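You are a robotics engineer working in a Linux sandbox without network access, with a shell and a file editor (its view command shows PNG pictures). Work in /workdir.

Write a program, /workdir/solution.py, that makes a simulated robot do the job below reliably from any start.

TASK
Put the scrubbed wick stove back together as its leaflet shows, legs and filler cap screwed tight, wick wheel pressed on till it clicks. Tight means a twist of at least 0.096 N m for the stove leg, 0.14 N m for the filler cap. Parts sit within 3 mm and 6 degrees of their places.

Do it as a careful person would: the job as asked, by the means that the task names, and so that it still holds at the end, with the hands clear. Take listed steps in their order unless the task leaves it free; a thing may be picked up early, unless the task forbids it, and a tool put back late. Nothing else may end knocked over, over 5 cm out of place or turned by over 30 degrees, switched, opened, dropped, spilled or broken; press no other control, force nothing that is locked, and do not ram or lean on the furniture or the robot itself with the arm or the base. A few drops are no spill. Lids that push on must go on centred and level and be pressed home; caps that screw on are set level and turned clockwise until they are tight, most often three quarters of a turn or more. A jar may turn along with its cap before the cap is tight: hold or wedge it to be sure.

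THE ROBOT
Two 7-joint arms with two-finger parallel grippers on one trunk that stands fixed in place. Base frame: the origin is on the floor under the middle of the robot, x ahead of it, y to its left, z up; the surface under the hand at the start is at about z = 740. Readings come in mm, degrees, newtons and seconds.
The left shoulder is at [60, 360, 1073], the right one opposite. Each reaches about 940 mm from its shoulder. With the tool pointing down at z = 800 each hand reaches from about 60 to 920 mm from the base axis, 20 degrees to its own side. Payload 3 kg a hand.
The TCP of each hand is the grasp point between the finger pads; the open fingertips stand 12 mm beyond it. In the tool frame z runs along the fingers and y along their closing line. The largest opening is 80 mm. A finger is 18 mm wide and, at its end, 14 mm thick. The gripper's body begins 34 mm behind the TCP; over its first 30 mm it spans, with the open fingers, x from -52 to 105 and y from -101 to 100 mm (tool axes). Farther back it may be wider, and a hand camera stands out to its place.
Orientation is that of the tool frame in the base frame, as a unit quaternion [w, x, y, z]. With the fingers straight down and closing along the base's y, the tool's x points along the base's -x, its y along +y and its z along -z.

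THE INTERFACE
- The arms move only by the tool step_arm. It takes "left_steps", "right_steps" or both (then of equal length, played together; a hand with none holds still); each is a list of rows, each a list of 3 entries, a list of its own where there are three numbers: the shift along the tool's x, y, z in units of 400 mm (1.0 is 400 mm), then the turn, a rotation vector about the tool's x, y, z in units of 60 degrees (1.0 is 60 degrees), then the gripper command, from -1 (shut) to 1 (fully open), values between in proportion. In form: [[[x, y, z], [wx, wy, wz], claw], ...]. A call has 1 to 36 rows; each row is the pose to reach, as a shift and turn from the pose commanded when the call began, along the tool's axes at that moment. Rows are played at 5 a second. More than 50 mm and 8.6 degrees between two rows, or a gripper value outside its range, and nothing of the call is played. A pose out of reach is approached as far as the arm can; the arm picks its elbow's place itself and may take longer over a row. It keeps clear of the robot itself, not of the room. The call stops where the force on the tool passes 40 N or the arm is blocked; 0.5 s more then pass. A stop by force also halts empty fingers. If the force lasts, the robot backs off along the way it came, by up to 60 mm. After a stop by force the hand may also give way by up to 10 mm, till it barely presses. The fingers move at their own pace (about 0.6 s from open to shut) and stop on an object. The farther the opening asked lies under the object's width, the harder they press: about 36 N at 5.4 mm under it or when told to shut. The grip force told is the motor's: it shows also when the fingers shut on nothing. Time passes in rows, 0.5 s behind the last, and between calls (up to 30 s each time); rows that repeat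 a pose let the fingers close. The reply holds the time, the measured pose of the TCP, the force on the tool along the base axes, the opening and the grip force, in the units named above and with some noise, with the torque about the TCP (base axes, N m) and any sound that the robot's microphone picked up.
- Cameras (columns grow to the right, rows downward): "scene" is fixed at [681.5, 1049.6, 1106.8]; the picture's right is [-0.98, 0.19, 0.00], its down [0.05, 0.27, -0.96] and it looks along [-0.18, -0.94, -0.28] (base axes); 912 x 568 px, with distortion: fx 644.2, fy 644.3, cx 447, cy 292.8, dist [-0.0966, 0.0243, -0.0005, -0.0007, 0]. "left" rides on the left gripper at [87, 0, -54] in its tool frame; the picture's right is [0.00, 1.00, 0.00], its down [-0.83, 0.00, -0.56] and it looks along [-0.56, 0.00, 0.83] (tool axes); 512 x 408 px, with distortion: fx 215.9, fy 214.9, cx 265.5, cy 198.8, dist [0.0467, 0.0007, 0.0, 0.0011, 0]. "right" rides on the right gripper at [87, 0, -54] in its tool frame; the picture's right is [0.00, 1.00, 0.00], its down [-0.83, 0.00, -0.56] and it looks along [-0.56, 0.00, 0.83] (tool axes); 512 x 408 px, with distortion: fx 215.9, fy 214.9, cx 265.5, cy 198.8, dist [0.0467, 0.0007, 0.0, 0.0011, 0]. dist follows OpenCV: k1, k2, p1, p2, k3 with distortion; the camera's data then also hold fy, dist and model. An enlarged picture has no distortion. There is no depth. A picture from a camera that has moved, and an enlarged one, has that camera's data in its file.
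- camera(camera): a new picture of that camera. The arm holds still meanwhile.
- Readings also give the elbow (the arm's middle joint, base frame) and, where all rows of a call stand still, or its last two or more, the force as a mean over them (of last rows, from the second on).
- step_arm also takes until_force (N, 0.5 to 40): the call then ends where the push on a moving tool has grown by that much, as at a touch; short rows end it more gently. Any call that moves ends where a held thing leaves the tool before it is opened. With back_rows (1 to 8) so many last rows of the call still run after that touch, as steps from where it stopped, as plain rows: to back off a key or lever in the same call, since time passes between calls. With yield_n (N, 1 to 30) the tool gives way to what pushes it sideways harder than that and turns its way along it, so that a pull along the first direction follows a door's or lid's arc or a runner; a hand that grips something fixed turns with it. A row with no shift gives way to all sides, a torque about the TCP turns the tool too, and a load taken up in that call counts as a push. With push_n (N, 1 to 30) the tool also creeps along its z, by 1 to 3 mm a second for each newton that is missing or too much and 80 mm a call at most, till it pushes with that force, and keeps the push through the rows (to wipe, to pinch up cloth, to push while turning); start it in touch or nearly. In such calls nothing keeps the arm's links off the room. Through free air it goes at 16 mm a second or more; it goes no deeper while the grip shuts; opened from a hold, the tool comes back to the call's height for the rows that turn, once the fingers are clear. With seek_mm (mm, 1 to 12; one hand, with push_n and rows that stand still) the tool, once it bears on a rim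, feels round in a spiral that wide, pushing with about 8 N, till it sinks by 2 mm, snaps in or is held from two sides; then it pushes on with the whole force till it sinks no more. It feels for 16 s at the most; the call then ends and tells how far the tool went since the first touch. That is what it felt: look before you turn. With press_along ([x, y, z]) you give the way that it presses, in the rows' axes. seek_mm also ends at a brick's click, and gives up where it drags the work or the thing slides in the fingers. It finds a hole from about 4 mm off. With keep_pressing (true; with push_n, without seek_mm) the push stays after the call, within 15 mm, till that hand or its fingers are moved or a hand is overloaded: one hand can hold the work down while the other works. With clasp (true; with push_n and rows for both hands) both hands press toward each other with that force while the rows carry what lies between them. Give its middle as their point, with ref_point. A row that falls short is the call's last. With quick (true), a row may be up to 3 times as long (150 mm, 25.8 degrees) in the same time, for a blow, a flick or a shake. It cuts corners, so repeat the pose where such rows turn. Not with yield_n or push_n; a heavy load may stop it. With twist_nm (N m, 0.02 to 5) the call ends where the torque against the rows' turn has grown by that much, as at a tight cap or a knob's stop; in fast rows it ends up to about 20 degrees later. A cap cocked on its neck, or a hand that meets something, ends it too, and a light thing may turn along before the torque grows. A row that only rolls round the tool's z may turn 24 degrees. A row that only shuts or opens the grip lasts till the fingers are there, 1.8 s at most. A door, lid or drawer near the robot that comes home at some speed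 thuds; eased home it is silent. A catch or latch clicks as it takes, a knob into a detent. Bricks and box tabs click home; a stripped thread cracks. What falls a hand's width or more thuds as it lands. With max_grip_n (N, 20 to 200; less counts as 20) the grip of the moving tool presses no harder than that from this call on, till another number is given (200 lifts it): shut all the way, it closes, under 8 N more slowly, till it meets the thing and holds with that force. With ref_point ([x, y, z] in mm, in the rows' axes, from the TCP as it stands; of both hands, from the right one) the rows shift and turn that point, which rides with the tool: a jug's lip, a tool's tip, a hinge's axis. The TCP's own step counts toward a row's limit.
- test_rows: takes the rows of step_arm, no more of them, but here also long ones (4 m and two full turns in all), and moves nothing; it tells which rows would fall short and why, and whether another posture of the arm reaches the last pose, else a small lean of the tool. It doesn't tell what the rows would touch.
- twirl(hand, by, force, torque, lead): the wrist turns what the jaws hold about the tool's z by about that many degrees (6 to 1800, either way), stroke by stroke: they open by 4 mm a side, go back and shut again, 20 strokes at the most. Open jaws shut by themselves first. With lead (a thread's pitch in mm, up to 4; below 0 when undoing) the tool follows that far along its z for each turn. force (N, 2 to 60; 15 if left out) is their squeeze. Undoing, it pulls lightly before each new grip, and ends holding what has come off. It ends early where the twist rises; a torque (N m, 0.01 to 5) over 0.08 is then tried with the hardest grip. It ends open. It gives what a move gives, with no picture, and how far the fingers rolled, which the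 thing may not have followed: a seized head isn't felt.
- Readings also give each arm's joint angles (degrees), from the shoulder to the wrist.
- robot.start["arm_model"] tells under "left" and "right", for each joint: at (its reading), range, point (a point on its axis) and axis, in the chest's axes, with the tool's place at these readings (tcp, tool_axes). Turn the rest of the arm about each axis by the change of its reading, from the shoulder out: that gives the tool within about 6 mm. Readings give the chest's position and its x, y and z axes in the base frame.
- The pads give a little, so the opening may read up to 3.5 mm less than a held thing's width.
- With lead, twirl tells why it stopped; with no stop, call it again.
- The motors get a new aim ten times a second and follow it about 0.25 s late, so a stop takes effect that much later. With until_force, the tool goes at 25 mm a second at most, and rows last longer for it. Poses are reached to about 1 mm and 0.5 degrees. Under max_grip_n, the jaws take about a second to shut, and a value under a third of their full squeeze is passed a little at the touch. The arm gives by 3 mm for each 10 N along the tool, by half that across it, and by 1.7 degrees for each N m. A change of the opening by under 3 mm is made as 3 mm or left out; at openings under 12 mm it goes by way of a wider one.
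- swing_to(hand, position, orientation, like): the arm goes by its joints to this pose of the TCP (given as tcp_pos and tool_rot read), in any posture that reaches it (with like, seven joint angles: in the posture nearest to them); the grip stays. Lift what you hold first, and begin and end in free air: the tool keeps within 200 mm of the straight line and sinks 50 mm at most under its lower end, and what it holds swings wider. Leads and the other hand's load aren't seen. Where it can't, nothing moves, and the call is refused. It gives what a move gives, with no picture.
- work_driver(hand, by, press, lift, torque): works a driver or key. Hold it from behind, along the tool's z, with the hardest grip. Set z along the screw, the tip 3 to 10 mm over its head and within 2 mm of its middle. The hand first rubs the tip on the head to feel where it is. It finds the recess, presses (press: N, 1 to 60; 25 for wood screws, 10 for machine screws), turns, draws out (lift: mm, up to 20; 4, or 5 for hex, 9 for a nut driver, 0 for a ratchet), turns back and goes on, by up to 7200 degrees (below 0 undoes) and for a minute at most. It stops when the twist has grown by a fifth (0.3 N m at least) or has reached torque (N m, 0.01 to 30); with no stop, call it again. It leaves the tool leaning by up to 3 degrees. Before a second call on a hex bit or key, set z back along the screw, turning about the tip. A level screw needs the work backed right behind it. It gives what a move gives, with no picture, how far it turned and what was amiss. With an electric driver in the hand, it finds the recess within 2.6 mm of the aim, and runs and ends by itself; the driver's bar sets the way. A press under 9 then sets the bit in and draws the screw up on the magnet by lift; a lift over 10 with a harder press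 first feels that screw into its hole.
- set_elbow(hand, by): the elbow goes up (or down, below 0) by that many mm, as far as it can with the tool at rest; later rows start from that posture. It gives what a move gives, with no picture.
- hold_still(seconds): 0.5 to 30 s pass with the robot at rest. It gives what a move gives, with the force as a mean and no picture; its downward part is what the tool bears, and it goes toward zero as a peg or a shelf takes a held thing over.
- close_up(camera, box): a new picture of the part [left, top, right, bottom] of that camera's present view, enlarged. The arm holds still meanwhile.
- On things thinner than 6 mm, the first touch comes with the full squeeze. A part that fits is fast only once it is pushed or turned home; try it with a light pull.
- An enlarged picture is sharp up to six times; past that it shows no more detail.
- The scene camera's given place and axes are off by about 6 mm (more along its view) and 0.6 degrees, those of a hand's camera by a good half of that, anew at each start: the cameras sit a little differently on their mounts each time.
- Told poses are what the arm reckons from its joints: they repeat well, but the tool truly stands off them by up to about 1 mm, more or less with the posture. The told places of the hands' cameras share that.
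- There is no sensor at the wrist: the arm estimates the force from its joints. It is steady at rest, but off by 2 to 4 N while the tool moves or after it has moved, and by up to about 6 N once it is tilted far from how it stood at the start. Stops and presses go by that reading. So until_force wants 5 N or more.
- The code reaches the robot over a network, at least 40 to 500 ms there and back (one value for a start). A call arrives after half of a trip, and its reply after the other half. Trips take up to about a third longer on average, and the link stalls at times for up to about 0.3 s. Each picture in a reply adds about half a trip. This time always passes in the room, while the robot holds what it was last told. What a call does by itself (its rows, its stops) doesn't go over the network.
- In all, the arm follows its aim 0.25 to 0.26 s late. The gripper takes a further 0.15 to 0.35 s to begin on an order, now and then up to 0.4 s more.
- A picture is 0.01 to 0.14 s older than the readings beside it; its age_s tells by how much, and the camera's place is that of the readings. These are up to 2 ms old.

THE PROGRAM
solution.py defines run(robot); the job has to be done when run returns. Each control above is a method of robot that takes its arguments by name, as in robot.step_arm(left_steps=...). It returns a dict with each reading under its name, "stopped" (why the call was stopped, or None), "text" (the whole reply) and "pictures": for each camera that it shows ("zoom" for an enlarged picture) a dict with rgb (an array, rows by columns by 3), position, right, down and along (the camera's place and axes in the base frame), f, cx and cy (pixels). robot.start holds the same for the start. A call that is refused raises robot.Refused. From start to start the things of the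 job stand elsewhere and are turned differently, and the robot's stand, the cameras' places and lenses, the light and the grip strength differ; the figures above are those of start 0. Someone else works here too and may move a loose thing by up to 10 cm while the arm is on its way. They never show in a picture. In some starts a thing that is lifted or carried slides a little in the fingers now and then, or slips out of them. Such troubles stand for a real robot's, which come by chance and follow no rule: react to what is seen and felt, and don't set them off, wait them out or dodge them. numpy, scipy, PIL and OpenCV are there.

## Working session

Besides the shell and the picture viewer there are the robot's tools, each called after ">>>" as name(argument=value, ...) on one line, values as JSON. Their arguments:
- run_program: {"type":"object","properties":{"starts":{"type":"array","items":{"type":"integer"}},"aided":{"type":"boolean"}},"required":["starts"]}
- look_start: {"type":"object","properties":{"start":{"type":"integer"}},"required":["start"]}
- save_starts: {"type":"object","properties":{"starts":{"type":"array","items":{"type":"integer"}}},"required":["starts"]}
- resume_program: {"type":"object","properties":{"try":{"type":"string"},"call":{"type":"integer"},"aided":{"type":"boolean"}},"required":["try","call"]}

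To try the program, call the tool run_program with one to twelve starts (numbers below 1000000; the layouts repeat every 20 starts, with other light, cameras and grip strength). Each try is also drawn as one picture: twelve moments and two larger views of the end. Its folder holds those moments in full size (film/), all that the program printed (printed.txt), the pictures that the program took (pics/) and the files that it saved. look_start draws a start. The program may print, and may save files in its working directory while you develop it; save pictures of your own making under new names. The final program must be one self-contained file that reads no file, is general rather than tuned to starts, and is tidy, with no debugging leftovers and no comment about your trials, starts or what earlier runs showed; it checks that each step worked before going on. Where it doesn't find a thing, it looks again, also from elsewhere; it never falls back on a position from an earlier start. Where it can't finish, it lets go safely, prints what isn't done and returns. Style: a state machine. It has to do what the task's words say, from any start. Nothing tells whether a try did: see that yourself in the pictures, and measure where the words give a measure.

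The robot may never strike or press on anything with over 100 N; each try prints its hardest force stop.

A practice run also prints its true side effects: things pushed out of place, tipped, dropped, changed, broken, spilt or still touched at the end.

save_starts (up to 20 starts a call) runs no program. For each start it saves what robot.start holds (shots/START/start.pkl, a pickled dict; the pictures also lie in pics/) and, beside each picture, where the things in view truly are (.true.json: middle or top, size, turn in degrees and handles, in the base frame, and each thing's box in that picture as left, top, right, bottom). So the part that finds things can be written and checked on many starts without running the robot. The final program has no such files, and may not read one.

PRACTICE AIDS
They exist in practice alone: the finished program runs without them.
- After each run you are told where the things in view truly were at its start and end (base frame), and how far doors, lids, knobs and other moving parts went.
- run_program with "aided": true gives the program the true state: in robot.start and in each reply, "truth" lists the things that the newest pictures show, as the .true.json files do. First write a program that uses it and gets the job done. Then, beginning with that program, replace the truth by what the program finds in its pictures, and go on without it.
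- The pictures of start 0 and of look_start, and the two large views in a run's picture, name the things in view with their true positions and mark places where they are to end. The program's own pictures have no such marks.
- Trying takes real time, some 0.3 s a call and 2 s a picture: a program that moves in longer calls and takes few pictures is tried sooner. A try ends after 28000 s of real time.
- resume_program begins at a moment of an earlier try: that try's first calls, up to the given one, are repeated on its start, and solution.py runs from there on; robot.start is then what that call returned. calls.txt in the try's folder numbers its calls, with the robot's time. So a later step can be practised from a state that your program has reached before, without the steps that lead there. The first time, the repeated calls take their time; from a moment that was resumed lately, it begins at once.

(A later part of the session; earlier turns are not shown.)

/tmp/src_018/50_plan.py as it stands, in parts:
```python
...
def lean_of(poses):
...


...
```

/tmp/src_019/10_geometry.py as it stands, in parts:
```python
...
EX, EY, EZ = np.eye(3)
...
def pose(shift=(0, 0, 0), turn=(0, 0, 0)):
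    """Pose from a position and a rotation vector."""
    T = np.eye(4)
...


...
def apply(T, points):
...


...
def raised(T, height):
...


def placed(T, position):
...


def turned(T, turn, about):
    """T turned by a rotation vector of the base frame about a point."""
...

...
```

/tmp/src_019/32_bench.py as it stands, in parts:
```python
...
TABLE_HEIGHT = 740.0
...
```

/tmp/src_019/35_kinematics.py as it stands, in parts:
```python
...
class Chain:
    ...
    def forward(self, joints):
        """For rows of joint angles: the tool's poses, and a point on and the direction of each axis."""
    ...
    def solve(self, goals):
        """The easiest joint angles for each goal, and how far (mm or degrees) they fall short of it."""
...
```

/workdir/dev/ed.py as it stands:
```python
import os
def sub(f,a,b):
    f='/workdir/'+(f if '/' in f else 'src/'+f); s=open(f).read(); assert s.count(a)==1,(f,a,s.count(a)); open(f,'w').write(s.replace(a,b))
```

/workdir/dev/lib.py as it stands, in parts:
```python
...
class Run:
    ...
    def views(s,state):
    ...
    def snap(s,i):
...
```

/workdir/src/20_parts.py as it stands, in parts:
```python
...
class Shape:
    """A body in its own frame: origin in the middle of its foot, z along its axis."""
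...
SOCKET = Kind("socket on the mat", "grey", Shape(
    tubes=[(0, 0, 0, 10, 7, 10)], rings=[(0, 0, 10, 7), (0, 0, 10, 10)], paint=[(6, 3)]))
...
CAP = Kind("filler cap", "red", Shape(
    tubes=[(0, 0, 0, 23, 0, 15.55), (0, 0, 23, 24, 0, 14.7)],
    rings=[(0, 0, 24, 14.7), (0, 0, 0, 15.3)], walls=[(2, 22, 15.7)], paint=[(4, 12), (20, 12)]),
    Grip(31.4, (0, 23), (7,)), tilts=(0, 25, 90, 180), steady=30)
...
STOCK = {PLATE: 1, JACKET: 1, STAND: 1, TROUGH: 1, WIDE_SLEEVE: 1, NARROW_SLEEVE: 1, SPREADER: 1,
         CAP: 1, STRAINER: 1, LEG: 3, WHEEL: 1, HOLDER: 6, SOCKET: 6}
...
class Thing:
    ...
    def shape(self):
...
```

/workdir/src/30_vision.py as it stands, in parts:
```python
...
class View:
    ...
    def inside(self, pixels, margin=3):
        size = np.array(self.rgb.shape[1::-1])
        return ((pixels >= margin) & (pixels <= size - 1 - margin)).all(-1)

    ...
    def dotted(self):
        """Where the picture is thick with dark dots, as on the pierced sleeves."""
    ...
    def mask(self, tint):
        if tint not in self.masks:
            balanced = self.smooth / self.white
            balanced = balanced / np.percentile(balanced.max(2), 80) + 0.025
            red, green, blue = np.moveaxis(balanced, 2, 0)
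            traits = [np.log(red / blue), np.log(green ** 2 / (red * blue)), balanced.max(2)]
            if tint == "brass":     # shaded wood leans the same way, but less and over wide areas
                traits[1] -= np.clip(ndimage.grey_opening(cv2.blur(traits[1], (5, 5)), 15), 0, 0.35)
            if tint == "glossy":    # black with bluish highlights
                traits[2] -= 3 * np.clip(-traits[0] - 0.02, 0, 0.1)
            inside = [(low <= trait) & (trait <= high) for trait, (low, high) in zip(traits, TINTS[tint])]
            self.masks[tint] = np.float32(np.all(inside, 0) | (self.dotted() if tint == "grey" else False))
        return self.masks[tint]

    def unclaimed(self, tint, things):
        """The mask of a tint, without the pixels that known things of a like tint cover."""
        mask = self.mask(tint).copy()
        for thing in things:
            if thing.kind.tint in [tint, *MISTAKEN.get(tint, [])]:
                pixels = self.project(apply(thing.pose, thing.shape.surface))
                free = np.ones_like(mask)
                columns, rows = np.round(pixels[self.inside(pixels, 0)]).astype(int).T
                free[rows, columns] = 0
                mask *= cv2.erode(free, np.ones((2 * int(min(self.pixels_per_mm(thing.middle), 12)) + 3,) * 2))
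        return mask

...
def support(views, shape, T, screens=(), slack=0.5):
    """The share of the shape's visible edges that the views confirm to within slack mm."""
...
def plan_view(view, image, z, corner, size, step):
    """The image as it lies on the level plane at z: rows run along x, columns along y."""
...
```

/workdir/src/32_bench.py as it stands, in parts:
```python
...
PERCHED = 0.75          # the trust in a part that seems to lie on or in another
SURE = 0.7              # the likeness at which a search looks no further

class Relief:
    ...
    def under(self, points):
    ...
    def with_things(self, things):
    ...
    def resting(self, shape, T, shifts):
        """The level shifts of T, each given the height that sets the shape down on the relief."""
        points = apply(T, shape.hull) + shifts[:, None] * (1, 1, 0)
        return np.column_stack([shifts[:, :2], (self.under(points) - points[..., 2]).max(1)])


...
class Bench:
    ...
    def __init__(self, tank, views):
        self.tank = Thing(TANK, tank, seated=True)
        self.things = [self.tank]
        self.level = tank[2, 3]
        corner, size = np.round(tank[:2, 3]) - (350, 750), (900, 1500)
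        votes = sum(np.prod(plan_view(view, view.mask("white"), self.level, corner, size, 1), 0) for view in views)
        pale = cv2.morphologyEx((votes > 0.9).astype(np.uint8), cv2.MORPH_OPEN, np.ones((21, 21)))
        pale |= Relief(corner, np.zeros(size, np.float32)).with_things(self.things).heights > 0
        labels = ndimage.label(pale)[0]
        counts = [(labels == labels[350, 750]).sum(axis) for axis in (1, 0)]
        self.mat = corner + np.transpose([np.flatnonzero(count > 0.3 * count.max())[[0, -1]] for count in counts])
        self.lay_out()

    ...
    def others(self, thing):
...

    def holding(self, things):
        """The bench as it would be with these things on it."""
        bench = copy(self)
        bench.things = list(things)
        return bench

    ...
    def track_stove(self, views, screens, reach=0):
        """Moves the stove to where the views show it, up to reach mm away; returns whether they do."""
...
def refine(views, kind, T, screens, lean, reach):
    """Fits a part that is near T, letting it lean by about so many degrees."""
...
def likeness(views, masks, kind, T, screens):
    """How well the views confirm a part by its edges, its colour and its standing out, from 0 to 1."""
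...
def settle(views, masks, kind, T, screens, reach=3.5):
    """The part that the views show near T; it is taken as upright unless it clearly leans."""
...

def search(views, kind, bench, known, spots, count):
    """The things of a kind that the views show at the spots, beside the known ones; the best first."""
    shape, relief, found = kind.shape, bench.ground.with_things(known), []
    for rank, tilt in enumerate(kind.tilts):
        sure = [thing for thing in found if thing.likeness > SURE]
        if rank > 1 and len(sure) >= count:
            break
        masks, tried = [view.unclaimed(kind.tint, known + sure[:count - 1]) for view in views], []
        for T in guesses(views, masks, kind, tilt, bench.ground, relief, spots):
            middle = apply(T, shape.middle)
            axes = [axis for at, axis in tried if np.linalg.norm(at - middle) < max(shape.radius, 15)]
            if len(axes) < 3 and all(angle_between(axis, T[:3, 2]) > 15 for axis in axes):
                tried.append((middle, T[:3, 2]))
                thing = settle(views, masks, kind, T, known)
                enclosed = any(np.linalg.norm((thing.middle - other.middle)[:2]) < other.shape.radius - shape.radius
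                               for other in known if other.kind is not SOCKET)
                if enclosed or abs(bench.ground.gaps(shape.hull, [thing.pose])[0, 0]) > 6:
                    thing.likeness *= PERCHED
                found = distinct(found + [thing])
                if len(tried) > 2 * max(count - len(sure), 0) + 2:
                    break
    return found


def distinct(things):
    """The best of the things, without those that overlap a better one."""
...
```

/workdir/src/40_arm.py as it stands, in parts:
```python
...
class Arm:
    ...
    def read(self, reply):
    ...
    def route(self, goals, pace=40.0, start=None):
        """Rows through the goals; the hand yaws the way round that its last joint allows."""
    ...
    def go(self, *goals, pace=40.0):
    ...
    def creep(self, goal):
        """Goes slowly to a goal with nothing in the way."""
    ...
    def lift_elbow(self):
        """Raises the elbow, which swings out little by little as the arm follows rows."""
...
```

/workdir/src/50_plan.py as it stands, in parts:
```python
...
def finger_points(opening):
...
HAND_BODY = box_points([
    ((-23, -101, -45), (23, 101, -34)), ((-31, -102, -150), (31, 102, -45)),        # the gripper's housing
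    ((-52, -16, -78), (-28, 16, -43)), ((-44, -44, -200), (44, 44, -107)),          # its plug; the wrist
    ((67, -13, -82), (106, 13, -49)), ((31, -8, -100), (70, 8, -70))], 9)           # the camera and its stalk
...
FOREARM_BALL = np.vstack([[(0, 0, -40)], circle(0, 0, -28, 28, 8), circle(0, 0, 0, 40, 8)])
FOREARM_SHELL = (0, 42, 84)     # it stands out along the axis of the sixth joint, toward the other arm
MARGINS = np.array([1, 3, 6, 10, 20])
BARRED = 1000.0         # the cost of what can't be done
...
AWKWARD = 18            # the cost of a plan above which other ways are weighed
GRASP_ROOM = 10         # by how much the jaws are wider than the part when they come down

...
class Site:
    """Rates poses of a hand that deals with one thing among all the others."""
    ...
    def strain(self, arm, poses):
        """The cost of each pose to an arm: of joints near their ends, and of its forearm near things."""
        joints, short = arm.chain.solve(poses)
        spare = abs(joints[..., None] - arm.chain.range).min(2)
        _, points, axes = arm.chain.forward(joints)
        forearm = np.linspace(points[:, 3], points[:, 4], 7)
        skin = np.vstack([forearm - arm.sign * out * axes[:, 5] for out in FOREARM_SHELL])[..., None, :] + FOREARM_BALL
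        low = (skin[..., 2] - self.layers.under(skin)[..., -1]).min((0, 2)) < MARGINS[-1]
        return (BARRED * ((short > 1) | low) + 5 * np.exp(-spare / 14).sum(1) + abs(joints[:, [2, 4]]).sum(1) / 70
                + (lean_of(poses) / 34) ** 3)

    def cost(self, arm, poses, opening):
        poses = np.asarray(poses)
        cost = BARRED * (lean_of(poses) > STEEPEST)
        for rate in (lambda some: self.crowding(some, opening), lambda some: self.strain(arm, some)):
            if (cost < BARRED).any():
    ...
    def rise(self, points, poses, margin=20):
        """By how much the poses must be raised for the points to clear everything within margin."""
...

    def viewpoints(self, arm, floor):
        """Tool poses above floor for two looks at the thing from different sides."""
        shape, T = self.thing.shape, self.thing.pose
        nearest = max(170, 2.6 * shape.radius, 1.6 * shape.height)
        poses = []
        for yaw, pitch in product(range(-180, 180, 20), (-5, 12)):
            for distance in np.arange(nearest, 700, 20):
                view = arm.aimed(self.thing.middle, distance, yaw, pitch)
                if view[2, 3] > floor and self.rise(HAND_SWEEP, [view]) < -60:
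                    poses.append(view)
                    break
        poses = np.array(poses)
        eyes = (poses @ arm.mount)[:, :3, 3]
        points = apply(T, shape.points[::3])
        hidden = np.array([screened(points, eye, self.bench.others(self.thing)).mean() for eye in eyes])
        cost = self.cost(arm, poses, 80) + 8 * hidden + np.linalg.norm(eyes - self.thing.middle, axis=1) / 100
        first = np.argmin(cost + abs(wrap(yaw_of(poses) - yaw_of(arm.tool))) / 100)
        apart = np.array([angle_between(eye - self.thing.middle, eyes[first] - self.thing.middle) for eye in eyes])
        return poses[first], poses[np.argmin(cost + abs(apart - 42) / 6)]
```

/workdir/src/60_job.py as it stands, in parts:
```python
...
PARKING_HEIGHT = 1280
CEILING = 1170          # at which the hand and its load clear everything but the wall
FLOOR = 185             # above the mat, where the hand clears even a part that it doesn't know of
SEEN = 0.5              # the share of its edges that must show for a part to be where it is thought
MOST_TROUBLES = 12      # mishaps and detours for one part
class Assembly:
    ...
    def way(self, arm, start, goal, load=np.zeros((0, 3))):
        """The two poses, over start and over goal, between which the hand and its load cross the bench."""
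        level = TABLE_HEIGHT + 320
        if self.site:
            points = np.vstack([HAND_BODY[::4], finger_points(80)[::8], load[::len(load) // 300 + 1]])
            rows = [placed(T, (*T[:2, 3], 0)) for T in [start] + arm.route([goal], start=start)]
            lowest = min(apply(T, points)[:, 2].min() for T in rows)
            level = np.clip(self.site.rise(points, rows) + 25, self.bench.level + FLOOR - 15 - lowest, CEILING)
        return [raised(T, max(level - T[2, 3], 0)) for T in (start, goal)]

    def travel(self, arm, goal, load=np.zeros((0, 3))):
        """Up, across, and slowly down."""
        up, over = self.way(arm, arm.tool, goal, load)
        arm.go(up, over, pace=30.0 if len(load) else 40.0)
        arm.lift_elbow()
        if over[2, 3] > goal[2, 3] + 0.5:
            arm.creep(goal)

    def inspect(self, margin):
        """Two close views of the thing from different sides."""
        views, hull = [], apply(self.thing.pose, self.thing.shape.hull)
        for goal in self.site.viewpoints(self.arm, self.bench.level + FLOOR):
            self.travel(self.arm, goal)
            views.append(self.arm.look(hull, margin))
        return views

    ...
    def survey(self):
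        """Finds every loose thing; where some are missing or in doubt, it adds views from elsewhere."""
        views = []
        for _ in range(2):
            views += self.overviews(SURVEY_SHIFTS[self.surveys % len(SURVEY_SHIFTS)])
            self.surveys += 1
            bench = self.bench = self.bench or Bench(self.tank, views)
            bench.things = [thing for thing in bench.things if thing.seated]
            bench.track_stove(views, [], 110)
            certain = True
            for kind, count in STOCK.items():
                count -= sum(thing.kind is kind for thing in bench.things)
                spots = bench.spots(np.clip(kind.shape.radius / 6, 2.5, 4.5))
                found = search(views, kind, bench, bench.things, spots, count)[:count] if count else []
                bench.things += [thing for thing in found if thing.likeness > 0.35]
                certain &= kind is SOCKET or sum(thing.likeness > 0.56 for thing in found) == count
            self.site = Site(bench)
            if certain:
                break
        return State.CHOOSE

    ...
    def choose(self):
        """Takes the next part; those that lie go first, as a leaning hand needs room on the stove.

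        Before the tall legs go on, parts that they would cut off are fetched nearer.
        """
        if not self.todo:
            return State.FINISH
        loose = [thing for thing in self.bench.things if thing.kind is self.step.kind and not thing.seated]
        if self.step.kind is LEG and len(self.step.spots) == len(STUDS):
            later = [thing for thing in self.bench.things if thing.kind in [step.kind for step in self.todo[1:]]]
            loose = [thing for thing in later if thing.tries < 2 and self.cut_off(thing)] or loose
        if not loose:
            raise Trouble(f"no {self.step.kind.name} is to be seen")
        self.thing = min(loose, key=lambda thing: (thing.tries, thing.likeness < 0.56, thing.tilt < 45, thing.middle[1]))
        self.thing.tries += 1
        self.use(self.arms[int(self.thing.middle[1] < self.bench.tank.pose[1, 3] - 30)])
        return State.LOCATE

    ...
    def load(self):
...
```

```bash
cd /workdir; cat /tmp/p11.py; cat /tmp/s7.py; cat dev/tplan.py
```

```text
exec(open('/workdir/dev/lib.py').read())
ims=[]
for a in sys.argv[1:]:
    run,i=a.split(':'); i=int(i); R=Run(run if '_' in run else os.environ.get('RUN','020')+'_start'+run)
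    while R.snaps[i][1] not in('LOCATE','VERIFY'): i-=1
    d=R.snap(i+1); th=d['th']; print(a,i,th.kind.name,th.middle,round(th.tilt),round(th.likeness,2))
    for k,v in enumerate(R.views(i)[:2]):
        c=v.project(th.middle).astype(int); w=int(v.pixels_per_mm(th.middle)*max(th.shape.radius,th.shape.height/2)*float(os.environ.get('Z',2)))
        def crop(im): return cv2.resize(im[max(c[1]-w,0):c[1]+w,max(c[0]-w,0):c[0]+w],(400,400),interpolation=cv2.INTER_CUBIC)
        g=((v.rgb/255.)**.55*255).astype(np.uint8)
        ims+=[crop(g)]+([crop(overlay(v,[(th.shape,th.pose)],g.copy()))] if k==0 else [])
grid(ims,6,sc=.6)
exec(open('/workdir/dev/tsv.py').read().split("if __name__")[0])
import resource, cProfile, pstats
R=Run(sys.argv[1]); 
if not [m for m in R.meta if m['state']==1]: print('no meta'); R=Run(sys.argv[2])
V=survey_views(R,1)[:14]; b=Bench(R.snap(1)['simple']['tank'],V)
pr=cProfile.Profile(); pr.enable()
for kind,n in STOCK.items():
    t0=time.time(); f=search(V,kind,b,b.things,b.spots(np.clip(kind.shape.radius/6,2.5,4.5)),n); b.things+=f[:n]
    print(f'{kind.name:18s} {time.time()-t0:5.1f}s',np.array([g.likeness for g in f[:n+1]]),resource.getrusage(0).ru_maxrss//1024,'MB')
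pr.disable(); pstats.Stats(pr).sort_stats('cumtime').print_stats(22)
exec(open('/workdir/dev/lib.py').read())
import os
class FakeRobot:
    Refused=KeyError
    def __init__(s,n): s.start=pickle.load(open(f'/workdir/shots/{n%20}/start.pkl','rb'))
def bench_of(s):
    if isinstance(s,str):
        R=Run(s); i=[k for k,x in enumerate(R.snaps) if x[1]=='CHOOSE'][0]; return R.snap(i)['b'],int(s.split('start')[1])
    D=load(s); views=D['surveyleft']+D['surveyright']; b=Bench(D['tankright'],views); fn=f'/tmp/all{s}.pkl'
    if not os.path.exists(fn):
        for kind,n in STOCK.items(): b.things+=search(views,kind,b,b.things,b.spots(np.clip(kind.shape.radius/6,2.5,4.5)),n)[:n]
        pickle.dump([(t.kind.name,t.pose,t.likeness) for t in b.things[1:]],open(fn,'wb'))
    else: b.things+=[Thing([k for k in STOCK if k.name==n][0],T,l) for n,T,l in pickle.load(open(fn,'rb'))]
    return b,s
if __name__=='__main__':
  for s in eval(sys.argv[1]):
    b,n=bench_of(s); tank=b.tank.pose; print('==',s,tank[:2,3].round(),(b.mat-tank[:2,3]).round().tolist())
    A=Assembly(FakeRobot(n)); A.bench=b; A.tank=tank
    for a in A.arms: a.can_follow=lambda g:True
    A.use=lambda arm:setattr(A,'arm',arm); st=State.CHOOSE; loops=0
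    while A.todo:
        t0=time.time()
        if st is not State.LOCATE: A.choose(); loops=0
        A.site=Site(b,A.thing); th=A.thing
        try: st=A.plan()
        except Trouble as e: print('  !!',e,th.middle.round(),round(th.tilt)); st=None
        if st is State.LOCATE: print('  clear',A.thing.kind.name); continue
        if st is State.CHOOSE: print('  postponed',th.kind.name,th.middle.round(),A.move and round(A.move.cost,1)); continue
        if st:
            m=A.move
            if m.cost>11 or th.kind is STAND or not m.homeward or len(sys.argv)>2:
                print(f'  {th.kind.name:14s} l{th.likeness:.2f} {th.middle.round()} tilt {th.tilt:3.0f} {m.arm.side[0]} cost {m.cost:4.1f} yaw {yaw_of(m.grasp):4.0f}>{yaw_of(m.release):4.0f} lean {lean_of(m.grasp):2.0f}>{lean_of(m.release):2.0f} crowd {A.site.crowding([m.grasp],m.width+10)[0]} {A.site.crowding([m.release],m.width)[0]} {"" if m.homeward else "REST "+str(m.target[:2,3].round())} {time.time()-t0:.1f}s')
            loops+=1
            if not m.homeward and loops<4: th.pose=m.target; st=State.LOCATE; continue
            th.pose=raised(m.target,-A.step.proud); i,_=A.nearest_place(th.pose)
        else: i=0; th.pose=A.places(A.step)[0]
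        A.troubles=0; th.seated=True; del A.step.spots[i]; st=State.CHOOSE
        if not A.step.spots: del A.todo[0]
```

```bash
cd /workdir && cp -r src /tmp/src_020 && python - <<'E'
exec(open('dev/ed.py').read())
sub('50_plan.py','''        spare = abs(joints[..., None] - arm.chain.range).min(2)
        _, points, axes = arm.chain.forward(joints)
        forearm = np.linspace(points[:, 3], points[:, 4], 7)
        skin = np.vstack([forearm - arm.sign * out * axes[:, 5] for out in FOREARM_SHELL])[..., None, :] + FOREARM_BALL
        low = (skin[..., 2] - self.layers.under(skin)[..., -1]).min((0, 2)) < MARGINS[-1]
        return (BARRED * ((short > 1) | low) + 5 * np.exp(-spare / 14).sum(1) + abs(joints[:, [2, 4]]).sum(1) / 70
                + (lean_of(poses) / 34) ** 3)
''','''        spare = abs(joints[..., None] - arm.chain.range).min(2)
        barred = (short > 1) | (self.forearm_gaps(arm, joints) < MARGINS[-1])
        return (BARRED * barred + 5 * np.exp(-spare / 14).sum(1) + abs(joints[:, [2, 4]]).sum(1) / 70
                + (lean_of(poses) / 34) ** 3)

    def forearm_gaps(self, arm, joints):
        """For rows of joint angles, how high the forearm stays above the things near it."""
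        _, points, axes = arm.chain.forward(joints)
        forearm = np.linspace(points[:, 3], points[:, 4], 7)
        skin = np.vstack([forearm - arm.sign * out * axes[:, 5] for out in FOREARM_SHELL])[..., None, :] + FOREARM_BALL
        return (skin[..., 2] - self.layers.under(skin)[..., -1]).min((0, 2))
''')
sub('50_plan.py','''    def viewpoints(self, arm, floor):''','''    def lifts(self, arm, rows, load, floor):
        """By how much each row of a way must be raised for the arm and its load to pass over the things."""
        points = np.vstack([HAND_BODY[::4], finger_points(80)[::8], load[::len(load) // 300 + 1]])
        lowest = np.array([apply(T, points)[:, 2].min() for T in rows])
        gaps = np.minimum(self.layers.gaps(points, rows)[:, -1], self.forearm_gaps(arm, arm.chain.solve(rows)[0]))
        heights = np.array(rows)[:, 2, 3]
        levels = ndimage.maximum_filter1d(heights + np.clip(CLEARANCE - gaps, floor - lowest, CEILING - lowest), 3)
        arch = np.minimum(np.maximum.accumulate(levels), np.maximum.accumulate(levels[::-1])[::-1])
        return np.maximum(arch - heights, 0)

    def viewpoints(self, arm, floor):''')
sub('50_plan.py','''GRASP_ROOM = 10 ''','''CLEARANCE = 22          # between the things and what passes over them
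CEILING = TABLE_HEIGHT + 305        # above which there is only the wall
GRASP_ROOM = 10 ''')
sub('60_job.py','''CEILING = 1170          # at which the hand and its load clear everything but the wall
FLOOR = 185             # above the mat, where the hand clears even a part that it doesn't know of
''','''FLOOR = 170             # above the mat, where the hand clears even a part that it doesn't know of
''')
sub('60_job.py','''        """The two poses, over start and over goal, between which the hand and its load cross the bench."""
        level = TABLE_HEIGHT + 320
        if self.site:
            points = np.vstack([HAND_BODY[::4], finger_points(80)[::8], load[::len(load) // 300 + 1]])
            rows = [placed(T, (*T[:2, 3], 0)) for T in [start] + arm.route([goal], start=start)]
            lowest = min(apply(T, points)[:, 2].min() for T in rows)
            level = np.clip(self.site.rise(points, rows) + 25, self.bench.level + FLOOR - 15 - lowest, CEILING)
        return [raised(T, max(level - T[2, 3], 0)) for T in (start, goal)]

    def travel(self, arm, goal, load=np.zeros((0, 3))):
        """Up, across, and slowly down."""
        up, over = self.way(arm, arm.tool, goal, load)
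        arm.go(up, over, pace=30.0 if len(load) else 40.0)
        arm.lift_elbow()
        if over[2, 3] > goal[2, 3] + 0.5:
            arm.creep(goal)
''','''        """The poses from over start to over goal; a load, which might slip, is carried low."""
        if not self.site:
            return [raised(T, max(CEILING + 15 - T[2, 3], 0)) for T in (start, goal)]
        rows = [start] + arm.route([goal], 28.0 if len(load) else 38.0, start)
        floor = self.bench.level + (self.bench.unknown_height() + CLEARANCE if len(load) else FLOOR)
        return [raised(T, lift) for T, lift in zip(rows, self.site.lifts(arm, rows, load, floor))]

    def travel(self, arm, goal, load=np.zeros((0, 3))):
        """Up, across, and slowly down."""
        way = self.way(arm, arm.tool, goal, load)
        arm.go(*way, pace=30.0 if len(load) else 40.0)
        arm.lift_elbow()
        if way[-1][2, 3] > goal[2, 3] + 0.5:
            arm.creep(goal)
''')
sub('60_job.py','self.site.viewpoints(self.arm, self.bench.level + FLOOR)','self.site.viewpoints(self.arm, self.bench.level + FLOOR + 15)')
sub('32_bench.py','''    def holding(self, things):''','''    def unaccounted(self):
        """The kinds of part of which not all have been clearly seen."""
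        return [kind for kind, count in STOCK.items() if kind is not SOCKET
                and sum(thing.kind is kind and (thing.seated or thing.likeness > CLEAR) for thing in self.things) < count]

    def unknown_height(self):
        """How high something may stand where nothing is known to be."""
        return max([0] + [kind.shape.height for kind in self.unaccounted()])

    def holding(self, things):''')
sub('32_bench.py','''SURE = 0.7 ''','''CLEAR = 0.56            # the likeness from which a part counts as clearly seen
SURE = 0.7 ''')
E
python /tmp/s7.py 020_start22 2>&1 | head -60
```

```text
top plate           11.6s [0.9  0.31] 354 MB
jacket               3.9s [0.8  0.29] 354 MB
pot stand           14.3s [0.91 0.33] 392 MB
wick trough          7.9s [0.87] 392 MB
wide sleeve          5.3s [0.83 0.39] 392 MB
narrow sleeve        4.5s [0.76 0.35] 392 MB
flame spreader       1.4s [0.96] 392 MB
filler cap           1.4s [0.84] 392 MB
fuel strainer        1.4s [0.94] 392 MB
leg                  3.4s [0.92 0.9  0.87 0.42] 392 MB
wick wheel           5.6s [0.84 0.37] 401 MB
wick holder          9.4s [0.81 0.78 0.77 0.74 0.73 0.69 0.19] 401 MB
socket on the mat    3.1s [1.   1.   1.   0.99 0.98 0.98 0.39] 401 MB
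         32557584 function calls (32496100 primitive calls) in 73.152 seconds

   Ordered by: cumulative time
   List reduced from 333 to 22 due to restriction <22>

   ncalls  tottime  percall  cumtime  percall filename:lineno(function)
       13    0.082    0.006   73.145    5.627 /workdir/src/32_bench.py:272(search)
      145    0.007    0.000   35.166    0.243 /workdir/src/32_bench.py:258(settle)
       27    2.091    0.077   31.633    1.172 /workdir/src/32_bench.py:195(guesses)
      281    0.006    0.000   29.411    0.105 /workdir/src/32_bench.py:224(refine)
    15239    2.115    0.000   27.435    0.002 /workdir/src/30_vision.py:149(match_edges)
    24006    1.003    0.000   26.391    0.001 /workdir/src/30_vision.py:54(outline)
      329    0.381    0.001   17.390    0.053 /workdir/src/30_vision.py:185(fit)
     3053    0.189    0.000   14.629    0.005 /workdir/src/30_vision.py:210(support)
   669151   13.216    0.000   13.216    0.000 {method 'reduce' of 'numpy.ufunc' objects}
311459/250019    0.056    0.000   12.036    0.000 {built-in method builtins.max}
     1536    0.021    0.000   11.938    0.008 /workdir/src/32_bench.py:233(<lambda>)
     3794    0.627    0.000   11.420    0.003 /workdir/src/32_bench.py:178(contrast_merit)
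    24006    0.947    0.000    9.900    0.000 /workdir/src/20_parts.py:49(edges)
    93173    4.510    0.000    8.635    0.000 /workdir/src/30_vision.py:36(project)
    27940    0.861    0.000    7.939    0.000 /workdir/src/30_vision.py:108(screened)
    35993    2.766    0.000    7.873    0.000 /workdir/src/20_parts.py:71(hides)
      542    3.675    0.007    7.263    0.013 /workdir/src/32_bench.py:44(resting)
    27940    1.868    0.000    7.227    0.000 /workdir/src/30_vision.py:138(behind_fingers)
    71153    0.383    0.000    6.765    0.000 /workdir/src/30_vision.py:100(sample)
      281    0.052    0.000    5.644    0.020 /workdir/src/32_bench.py:238(likeness)
      378    0.379    0.001    5.328    0.014 /workdir/src/30_vision.py:88(unclaimed)
```

View /workdir/start0/pics/000_scene.png

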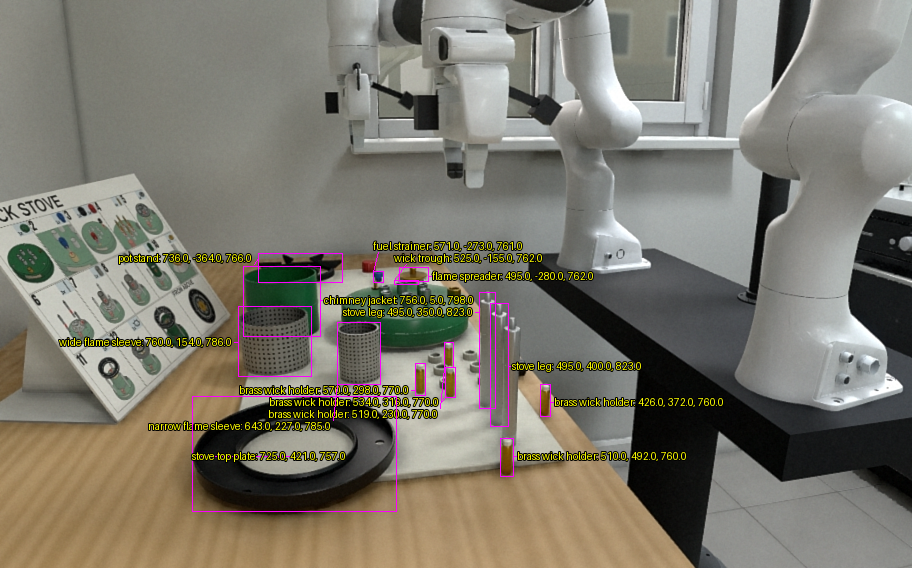

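```bash
cd /workdir && python - <<'E'
exec(open('dev/ed.py').read())
sub('30_vision.py','''            self.masks[tint] = np.float32(np.all(inside, 0) | (self.dotted() if tint == "grey" else False))
        return self.masks[tint]
''','''            self.masks[tint] = np.all(inside, 0) | (self.dotted() if tint == "grey" else False)
        return np.float32(self.masks[tint])
''')
sub('30_vision.py','mask = self.mask(tint).copy()','mask = self.mask(tint)')
sub('30_vision.py','''        return ((pixels >= margin) & (pixels <= size - 1 - margin)).all(-1)''','''        within = (pixels >= margin) & (pixels <= size - 1 - margin)
        return within[..., 0] & within[..., 1]''')
sub('32_bench.py','''        points = apply(T, shape.hull) + shifts[:, None] * (1, 1, 0)
        return np.column_stack([shifts[:, :2], (self.under(points) - points[..., 2]).max(1)])
''','''        hull, rise = apply(T, shape.hull), np.full(len(shifts), -np.inf)
        for points in np.array_split(hull, len(hull) // 12)[:, None] if False else np.array_split(hull, len(hull) // 12):
            rise = np.maximum(rise, (self.under(points[:, None] + shifts) - points[:, 2:]).max(0))
        return np.column_stack([shifts[:, :2], rise])
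'''.replace("np.array_split(hull, len(hull) // 12)[:, None] if False else ",""))
sub('32_bench.py','''        votes = sum(np.prod(plan_view(view, view.mask("white"), self.level, corner, size, 1), 0) for view in views)
        pale = cv2.morphologyEx((votes > 0.9).astype(np.uint8), cv2.MORPH_OPEN, np.ones((21, 21)))
''','''        votes = sum(np.prod(plan_view(view, view.mask("white"), self.level, corner, size, 2), 0) for view in views)
        pale = cv2.morphologyEx(np.uint8(cv2.resize(votes, size[::-1]) > 0.9), cv2.MORPH_OPEN, np.ones((21, 21)))
''')
sub('32_bench.py','''def search(views, kind, bench, known, spots, count):
    """The things of a kind that the views show at the spots, beside the known ones; the best first."""
    shape, relief, found = kind.shape, bench.ground.with_things(known), []
    for rank, tilt in enumerate(kind.tilts):
        sure = [thing for thing in found if thing.likeness > SURE]
        if rank > 1 and len(sure) >= count:
            break
''','''def search(views, kind, bench, known, spots, count, hints=()):
    """The things of a kind that the views show at the hinted poses or at the spots; the best first."""
    shape, relief = kind.shape, bench.ground.with_things(known)
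    masks = [view.unclaimed(kind.tint, known) for view in views]
    found = distinct([settle(views, masks, kind, T, known) for T in hints])
    for rank, tilt in enumerate(kind.tilts):
        sure = [thing for thing in found if thing.likeness > SURE]
        if len(sure) >= count and (hints or rank > (kind.shape.radius < 20)):
            break
''')
sub('60_job.py','''            bench.things = [thing for thing in bench.things if thing.seated]
            bench.track_stove(views, [], 110)
            certain = True
            for kind, count in STOCK.items():
                count -= sum(thing.kind is kind for thing in bench.things)
                spots = bench.spots(np.clip(kind.shape.radius / 6, 2.5, 4.5))
                found = search(views, kind, bench, bench.things, spots, count)[:count] if count else []
                bench.things += [thing for thing in found if thing.likeness > 0.35]
                certain &= kind is SOCKET or sum(thing.likeness > 0.56 for thing in found) == count
            self.site = Site(bench)
            if certain:
                break
''','''            loose = [thing for thing in bench.things if not thing.seated]
            bench.things = [thing for thing in bench.things if thing.seated]
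            bench.track_stove(views, [], 110)
            for kind, count in STOCK.items():
                count -= sum(thing.kind is kind for thing in bench.things)
                spots = bench.spots(np.clip(kind.shape.radius / 6, 2.5, 4.5))
                hints = [thing.pose for thing in loose if thing.kind is kind]
                found = search(views, kind, bench, bench.things, spots, count, hints)[:count] if count else []
                bench.things += [thing for thing in found if thing.likeness > 0.35]
            self.site = Site(bench)
            if not bench.unaccounted():
                break
''')
sub('60_job.py','thing.likeness < 0.56','thing.likeness < CLEAR')
E
python /tmp/s7.py 020_start22 2>&1 | head -16; for r in 34 22 29; do grep -n "filler cap" runs/020_start$r/log.txt | grep "LOCATE\|VERIFY" | cut -c1-60 | tr '\n' ';'; echo; done; grep "wick wheel" runs/020_start36/log.txt | grep "LOCATE\|VERIFY" | cut -c1-60 | tr '\n' ';'
```

```text
top plate            4.6s [0.9  0.32] 239 MB
jacket               1.9s [0.8  0.28] 281 MB
pot stand            5.1s [0.91 0.34] 281 MB
wick trough          4.2s [0.87] 281 MB
wide sleeve          1.8s [0.83 0.41] 281 MB
narrow sleeve        1.4s [0.76 0.39] 281 MB
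flame spreader       1.0s [0.96] 281 MB
filler cap           1.3s [0.84] 281 MB
fuel strainer        1.2s [0.94] 281 MB
leg                  3.4s [0.92 0.89 0.87 0.51] 281 MB
wick wheel           5.2s [0.84 0.37] 281 MB
wick holder          9.1s [0.82 0.78 0.77 0.74 0.72 0.7  0.19] 281 MB
socket on the mat    3.2s [1.   1.   1.   0.99 0.98 0.98 0.39] 281 MB
         25541916 function calls (25503472 primitive calls) in 43.156 seconds

   Ordered by: cumulative time
74:[30] #207 t442 r1990 LOCATE filler cap;91:[37] #257 t563 r2164 LOCATE filler cap;133:[50] #309 t700 r2857 LOCATE filler cap;175:[63] #361 t836 r3444 LOCATE filler cap;
88:[34] #228 t500 r1561 LOCATE filler cap;104:[41] #277 t594 r1860 LOCATE filler cap;120:[47] #305 t697 r1962 LOCATE filler cap;162:[60] #357 t836 r2579 LOCATE filler cap;204:[73] #409 t977 r3203 LOCATE filler cap;
101:[40] #252 t580 r2225 LOCATE filler cap;118:[47] #302 t706 r2504 LOCATE filler cap;160:[60] #354 t851 r3096 LOCATE filler cap;202:[73] #406 t991 r3650 LOCATE filler cap;
[18] #146 t302 r1467 LOCATE wick wheel;[25] #227 t472 r2084 LOCATE wick wheel;[38] #280 t646 r2717 LOCATE wick wheel;[51] #332 t789 r3275 LOCATE wick wheel;
```

```bash
cd /workdir && Z=1.8 python /tmp/p11.py 34:37 22:47 29:47 36:25 36:18 34:30
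```

```text
34:37 37 filler cap [447.62 -67.83 761.61] 0 0.8
22:47 47 filler cap [ 502.75 -395.34  761.89] 0 0.77
29:47 47 filler cap [ 571.06 -334.7   760.66] 0 0.83
36:25 25 wick wheel [676.88  83.26 759.35] 0 0.74
36:18 18 wick wheel [637.4   98.11 759.35] 0 0.88
34:30 30 filler cap [ 503.6  -389.91  761.61] 0 0.86
```

View /tmp/m.png

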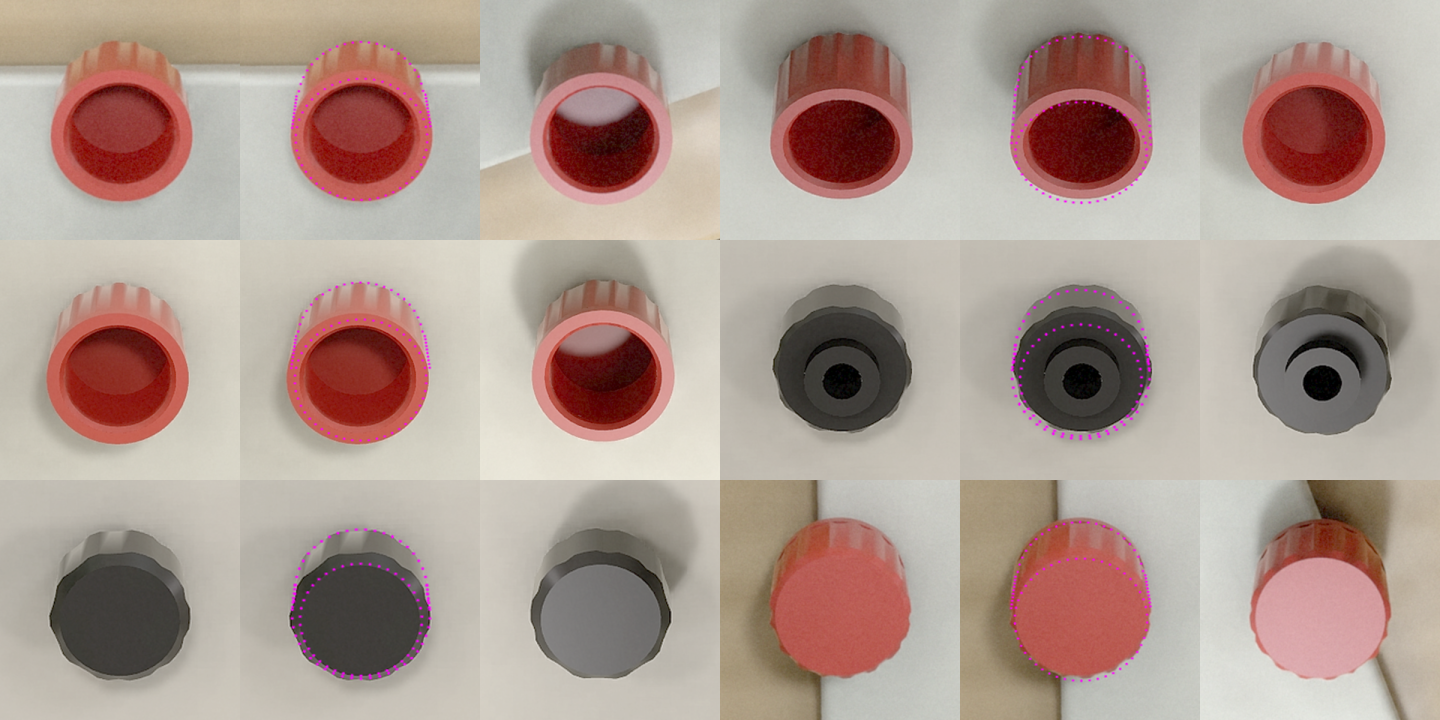

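```bash
cd /workdir && python - <<'E'
exec(open('dev/ed.py').read())
sub('20_parts.py','rings=[(0, 0, 24, 14.7), (0, 0, 0, 15.3)], walls=[(2, 22, 15.7)], paint=[(4, 12), (20, 12)]),','rings=[(0, 0, 24, 14.7), (0, 0, 0, 15.3), (0, 0, 0, 11.8)], walls=[(2, 22, 15.7)], paint=[(4, 12), (20, 12)]),')
E
cat > /tmp/f1.py <<'E'
exec(open('/workdir/dev/lib.py').read())
for run in sorted(glob.glob('/workdir/runs/02[0]_*')+glob.glob('/workdir/runs/019_start1[01]*')):
    try: R=Run(os.path.basename(run))
    except Exception as e: continue
    for i,s in enumerate(R.snaps[:-1]):
        if s[1]!='LOCATE': continue
        d=pickle.loads(R.snaps[i+1][2])
        if d['thing'] is None or d['things'][d['thing']][0] not in ('filler cap','wick wheel','fuel strainer'): continue
        d=R.snap(i+1); th=d['th']; V=R.views(i)[:2]
        if abs(th.pose[2,2])<.9 or len(V)<2: continue
        O=d['b'].others(th); M=[v.unclaimed(th.kind.tint,O) for v in V]
        T=pose(th.middle)@pose(-th.shape.middle); F=turned(T,EX*180,th.middle)
        out=[]
        for S in (T,F):
            S=refine(V,th.kind,S,O,0,3.5); out.append(likeness(V,M,th.kind,S,O))
        print(os.path.basename(run)[-6:],i,th.kind.name[-6:],round(th.tilt),np.array(out),'%.2f'%(out[1]/max(out[0],.01)))
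E
python /tmp/f1.py | sort -k3,3 -k7,7 | awk '{print}' | paste - - - | column -t | cut -c1-200
```

```text
bash: column: command not found
```

```bash
cd /workdir && python /tmp/f1.py > /tmp/f1.txt; sort -k3,3 /tmp/f1.txt | sed 's/tart//' | paste - - - | cut -c1-200
```

```text
art102 11  wheel 0 [0.87 0.58] 0.66	art104 11  wheel 20 [0.7  0.44] 0.63	art106 11  wheel 0 [0.89 0.5 ] 0.57
art109 11  wheel 0 [0.88 0.47] 0.54	art110 11  wheel 0 [0.84 0.52] 0.61	art110 22  wheel 0 [0.95 0.55] 0.58
art112 22  wheel 0 [0.86 0.47] 0.55	22 18  wheel 0 [0.9  0.49] 0.54	22 25  wheel 0 [0.86 0.51] 0.59
24 18  wheel 25 [0.66 0.4 ] 0.60	26 29  wheel 0 [0.85 0.49] 0.58	26 35  wheel 0 [0.82 0.5 ] 0.61
26 41  wheel 0 [0.85 0.5 ] 0.58	26 47  wheel 0 [0.83 0.49] 0.59	26 53  wheel 0 [0.85 0.5 ] 0.59
29 18  wheel 0 [0.89 0.5 ] 0.56	31 18  wheel 0 [0.93 0.54] 0.59	31 25  wheel 0 [0.9  0.54] 0.60
33 18  wheel 0 [0.87 0.49] 0.56	33 25  wheel 0 [0.81 0.44] 0.54	34 18  wheel 0 [0.8  0.45] 0.56
34 25  wheel 179 [0.71 0.84] 1.18	36 18  wheel 0 [0.88 0.49] 0.55	36 25  wheel 0 [0.75 0.93] 1.24
36 38  wheel 0 [0.76 0.95] 1.26	36 51  wheel 0 [0.75 0.95] 1.27	37 18  wheel 0 [0.94 0.48] 0.51
38 13  wheel 0 [0.85 0.57] 0.68	art102 20 er cap 0 [0.93 0.54] 0.58	art104 20 er cap 0 [0.91 0.57] 0.63
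art106 26 er cap 0 [0.92 0.56] 0.61	art109 20 er cap 0 [0.95 0.58] 0.62	art109 26 er cap 0 [0.94 0.59] 0.63
art110 31 er cap 0 [0.9  0.57] 0.63	art112 11 er cap 0 [0.95 0.56] 0.58	art112 31 er cap 0 [0.92 0.59] 0.64
art112 5 er cap 0 [0.95 0.6 ] 0.63	art115 20 er cap 0 [0.94 0.54] 0.58	art119 20 er cap 0 [0.9  0.56] 0.62
22 34 er cap 0 [0.94 0.56] 0.60	22 47 er cap 0 [0.85 0.8 ] 0.94	22 60 er cap 0 [0.87 0.84] 0.96
22 73 er cap 0 [0.86 0.8 ] 0.94	24 33 er cap 0 [0.92 0.54] 0.59	29 40 er cap 0 [0.95 0.55] 0.58
29 47 er cap 0 [0.82 0.75] 0.91	29 60 er cap 0 [0.85 0.84] 0.98	29 73 er cap 0 [0.84 0.8 ] 0.94
31 40 er cap 0 [0.96 0.55] 0.57	33 34 er cap 0 [0.92 0.56] 0.61	33 47 er cap 0 [0.95 0.55] 0.58
34 30 er cap 0 [0.86 0.6 ] 0.70	34 37 er cap 0 [0.8  0.79] 0.99	34 50 er cap 0 [0.78 0.71] 0.90
34 63 er cap 0 [0.76 0.73] 0.95	36 54 er cap 0 [0.95 0.57] 0.60	37 33 er cap 0 [0.93 0.61] 0.66
37 39 er cap 0 [0.95 0.62] 0.65	38 40 er cap 24 [0.48 0.43] 0.90	38 47 er cap 176 [0.87 0.55] 0.63
38 59 er cap 0 [0.9  0.54] 0.60	45 35 er cap 0 [0.95 0.54] 0.57	art102 3 rainer 0 [0.91 0.52] 0.57
art104 3 rainer 0 [0.94 0.74] 0.79	art106 3 rainer 0 [0.92 0.74] 0.81	art109 3 rainer 0 [0.95 0.76] 0.80
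art110 3 rainer 0 [0.91 0.72] 0.78	art115 3 rainer 0 [0.86 0.7 ] 0.81	art119 3 rainer 0 [0.9  0.66] 0.73
22 10 rainer 0 [0.89 0.7 ] 0.79	22 3 rainer 0 [0.9  0.71] 0.78	24 3 rainer 0 [0.98 0.71] 0.73
26 3 rainer 0 [0.91 0.77] 0.85	29 10 rainer 0 [0.97 0.66] 0.68	29 3 rainer 0 [0.94 0.75] 0.80
31 10 rainer 0 [0.77 0.66] 0.86	31 3 rainer 0 [0.78 0.6 ] 0.76	33 10 rainer 0 [0.81 0.67] 0.82
33 3 rainer 0 [0.78 0.63] 0.81	34 10 rainer 0 [0.89 0.77] 0.87	34 3 rainer 0 [0.91 0.75] 0.83
36 10 rainer 0 [0.92 0.73] 0.79	36 3 rainer 0 [0.93 0.64] 0.69	37 3 rainer 0 [0.9  0.81] 0.90
38 3 rainer 0 [0.92 0.75] 0.82	45 3 rainer 0 [0.92 0.7 ] 0.76	
```

```bash
cd /workdir && cat > /tmp/f2.py <<'E'
exec(open('/workdir/dev/lib.py').read())
C=[]
for a in '34:37 34:50 22:47 22:60 29:47 29:60'.split():
    run,i=a.split(':'); i=int(i); R=Run('020_start'+run); d=R.snap(i+1); C.append((d,R.views(i)[:2]))
for ro,ri,z in [(15.3,11.8,0),(15.3,11,0),(15.3,11,1),(15.3,11.3,.5),(15.3,11.3,1),(15.6,11.3,1),(15.3,12.4,0),(15.6,11.5,1.2),(15.6,11.1,1.2)]:
    CAP.shape=Shape(tubes=[(0, 0, 0, 23, 0, 15.55), (0, 0, 23, 24, 0, 14.7)],rings=[(0, 0, 24, 14.7), (0, 0, 0, ro),(0,0,min(z,.25),ri)], walls=[(2, 22, 15.7)], paint=[(4, 12), (20, 12)])
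    if z>.3: CAP.shape=Shape(tubes=[(0,0,0,2,ri-.1,15.55),(0, 0, 2, 23, 0, 15.55), (0, 0, 23, 24, 0, 14.7)],rings=[(0, 0, 24, 14.7), (0, 0, 0, ro),(0,0,z,ri)], walls=[(2, 22, 15.7)], paint=[(4, 12), (20, 12)])
    out=[]
    for d,V in C:
        th=d['th']; O=d['b'].others(th); M=[v.unclaimed('red',O) for v in V]
        S=refine(V,CAP,turned(pose(th.middle)@pose(-th.shape.middle),EX*180,th.middle),O,0,3.5); out.append((support(V,CAP.shape,S,O,.9),support(V,CAP.shape,S,O,.4),likeness(V,M,CAP,S,O)))
    print(ro,ri,z,np.array(out).T.tolist() and np.array(out).mean(0),np.array(out)[:,2])
E
python /tmp/f2.py
```

```text
15.3 11.8 0 [0.81 0.53 0.79] [0.79 0.71 0.8  0.84 0.75 0.84]
15.3 11 0 [0.7  0.48 0.68] [0.69 0.67 0.68 0.69 0.73 0.66]
15.3 11 1 [0.73 0.53 0.72] [0.76 0.62 0.74 0.73 0.73 0.73]
15.3 11.3 0.5 [0.69 0.53 0.68] [0.72 0.64 0.69 0.69 0.65 0.69]
15.3 11.3 1 [0.74 0.57 0.73] [0.76 0.64 0.72 0.76 0.72 0.78]
15.6 11.3 1 [0.93 0.64 0.91] [0.91 0.85 0.94 0.95 0.9  0.93]
15.3 12.4 0 [0.79 0.57 0.76] [0.77 0.68 0.77 0.79 0.76 0.8 ]
15.6 11.5 1.2 [0.98 0.68 0.96] [0.97 0.92 0.97 0.98 0.97 0.97]
15.6 11.1 1.2 [0.92 0.54 0.9 ] [0.9  0.9  0.87 0.93 0.9  0.88]
```

```bash
cd /workdir && sed -i 's/for ro,ri,z in .*/for ro,ri,z in [(15.8,11.5,1.2),(16,11.5,1.2),(15.8,11.8,1.2),(16,11.8,1.2),(16,11.6,2),(15.8,11.5,1.8),(16,12.8,0),(15.8,12.6,0)]:/; s/(0,0,0,2,ri-.1,15.55),(0, 0, 2, 23/(0,0,0,3,ri-.1,15.55),(0, 0, 3, 23/' /tmp/f2.py && python /tmp/f2.py
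```

```text
15.8 11.5 1.2 [1.   0.79 0.97] [0.96 0.97 0.97 0.97 0.97 0.97]
16 11.5 1.2 [1.   0.75 0.97] [0.94 0.97 0.97 0.97 0.96 0.97]
15.8 11.8 1.2 [1.   0.93 0.97] [0.95 0.97 0.97 0.97 0.97 0.96]
16 11.8 1.2 [1.   0.96 0.96] [0.95 0.97 0.97 0.97 0.96 0.97]
16 11.6 2 [0.98 0.79 0.95] [0.94 0.96 0.95 0.94 0.96 0.94]
15.8 11.5 1.8 [0.99 0.75 0.96] [0.95 0.97 0.95 0.97 0.97 0.92]
16 12.8 0 [0.94 0.9  0.91] [0.87 0.91 0.94 0.93 0.9  0.91]
15.8 12.6 0 [0.94 0.79 0.91] [0.89 0.91 0.92 0.93 0.9  0.93]
```

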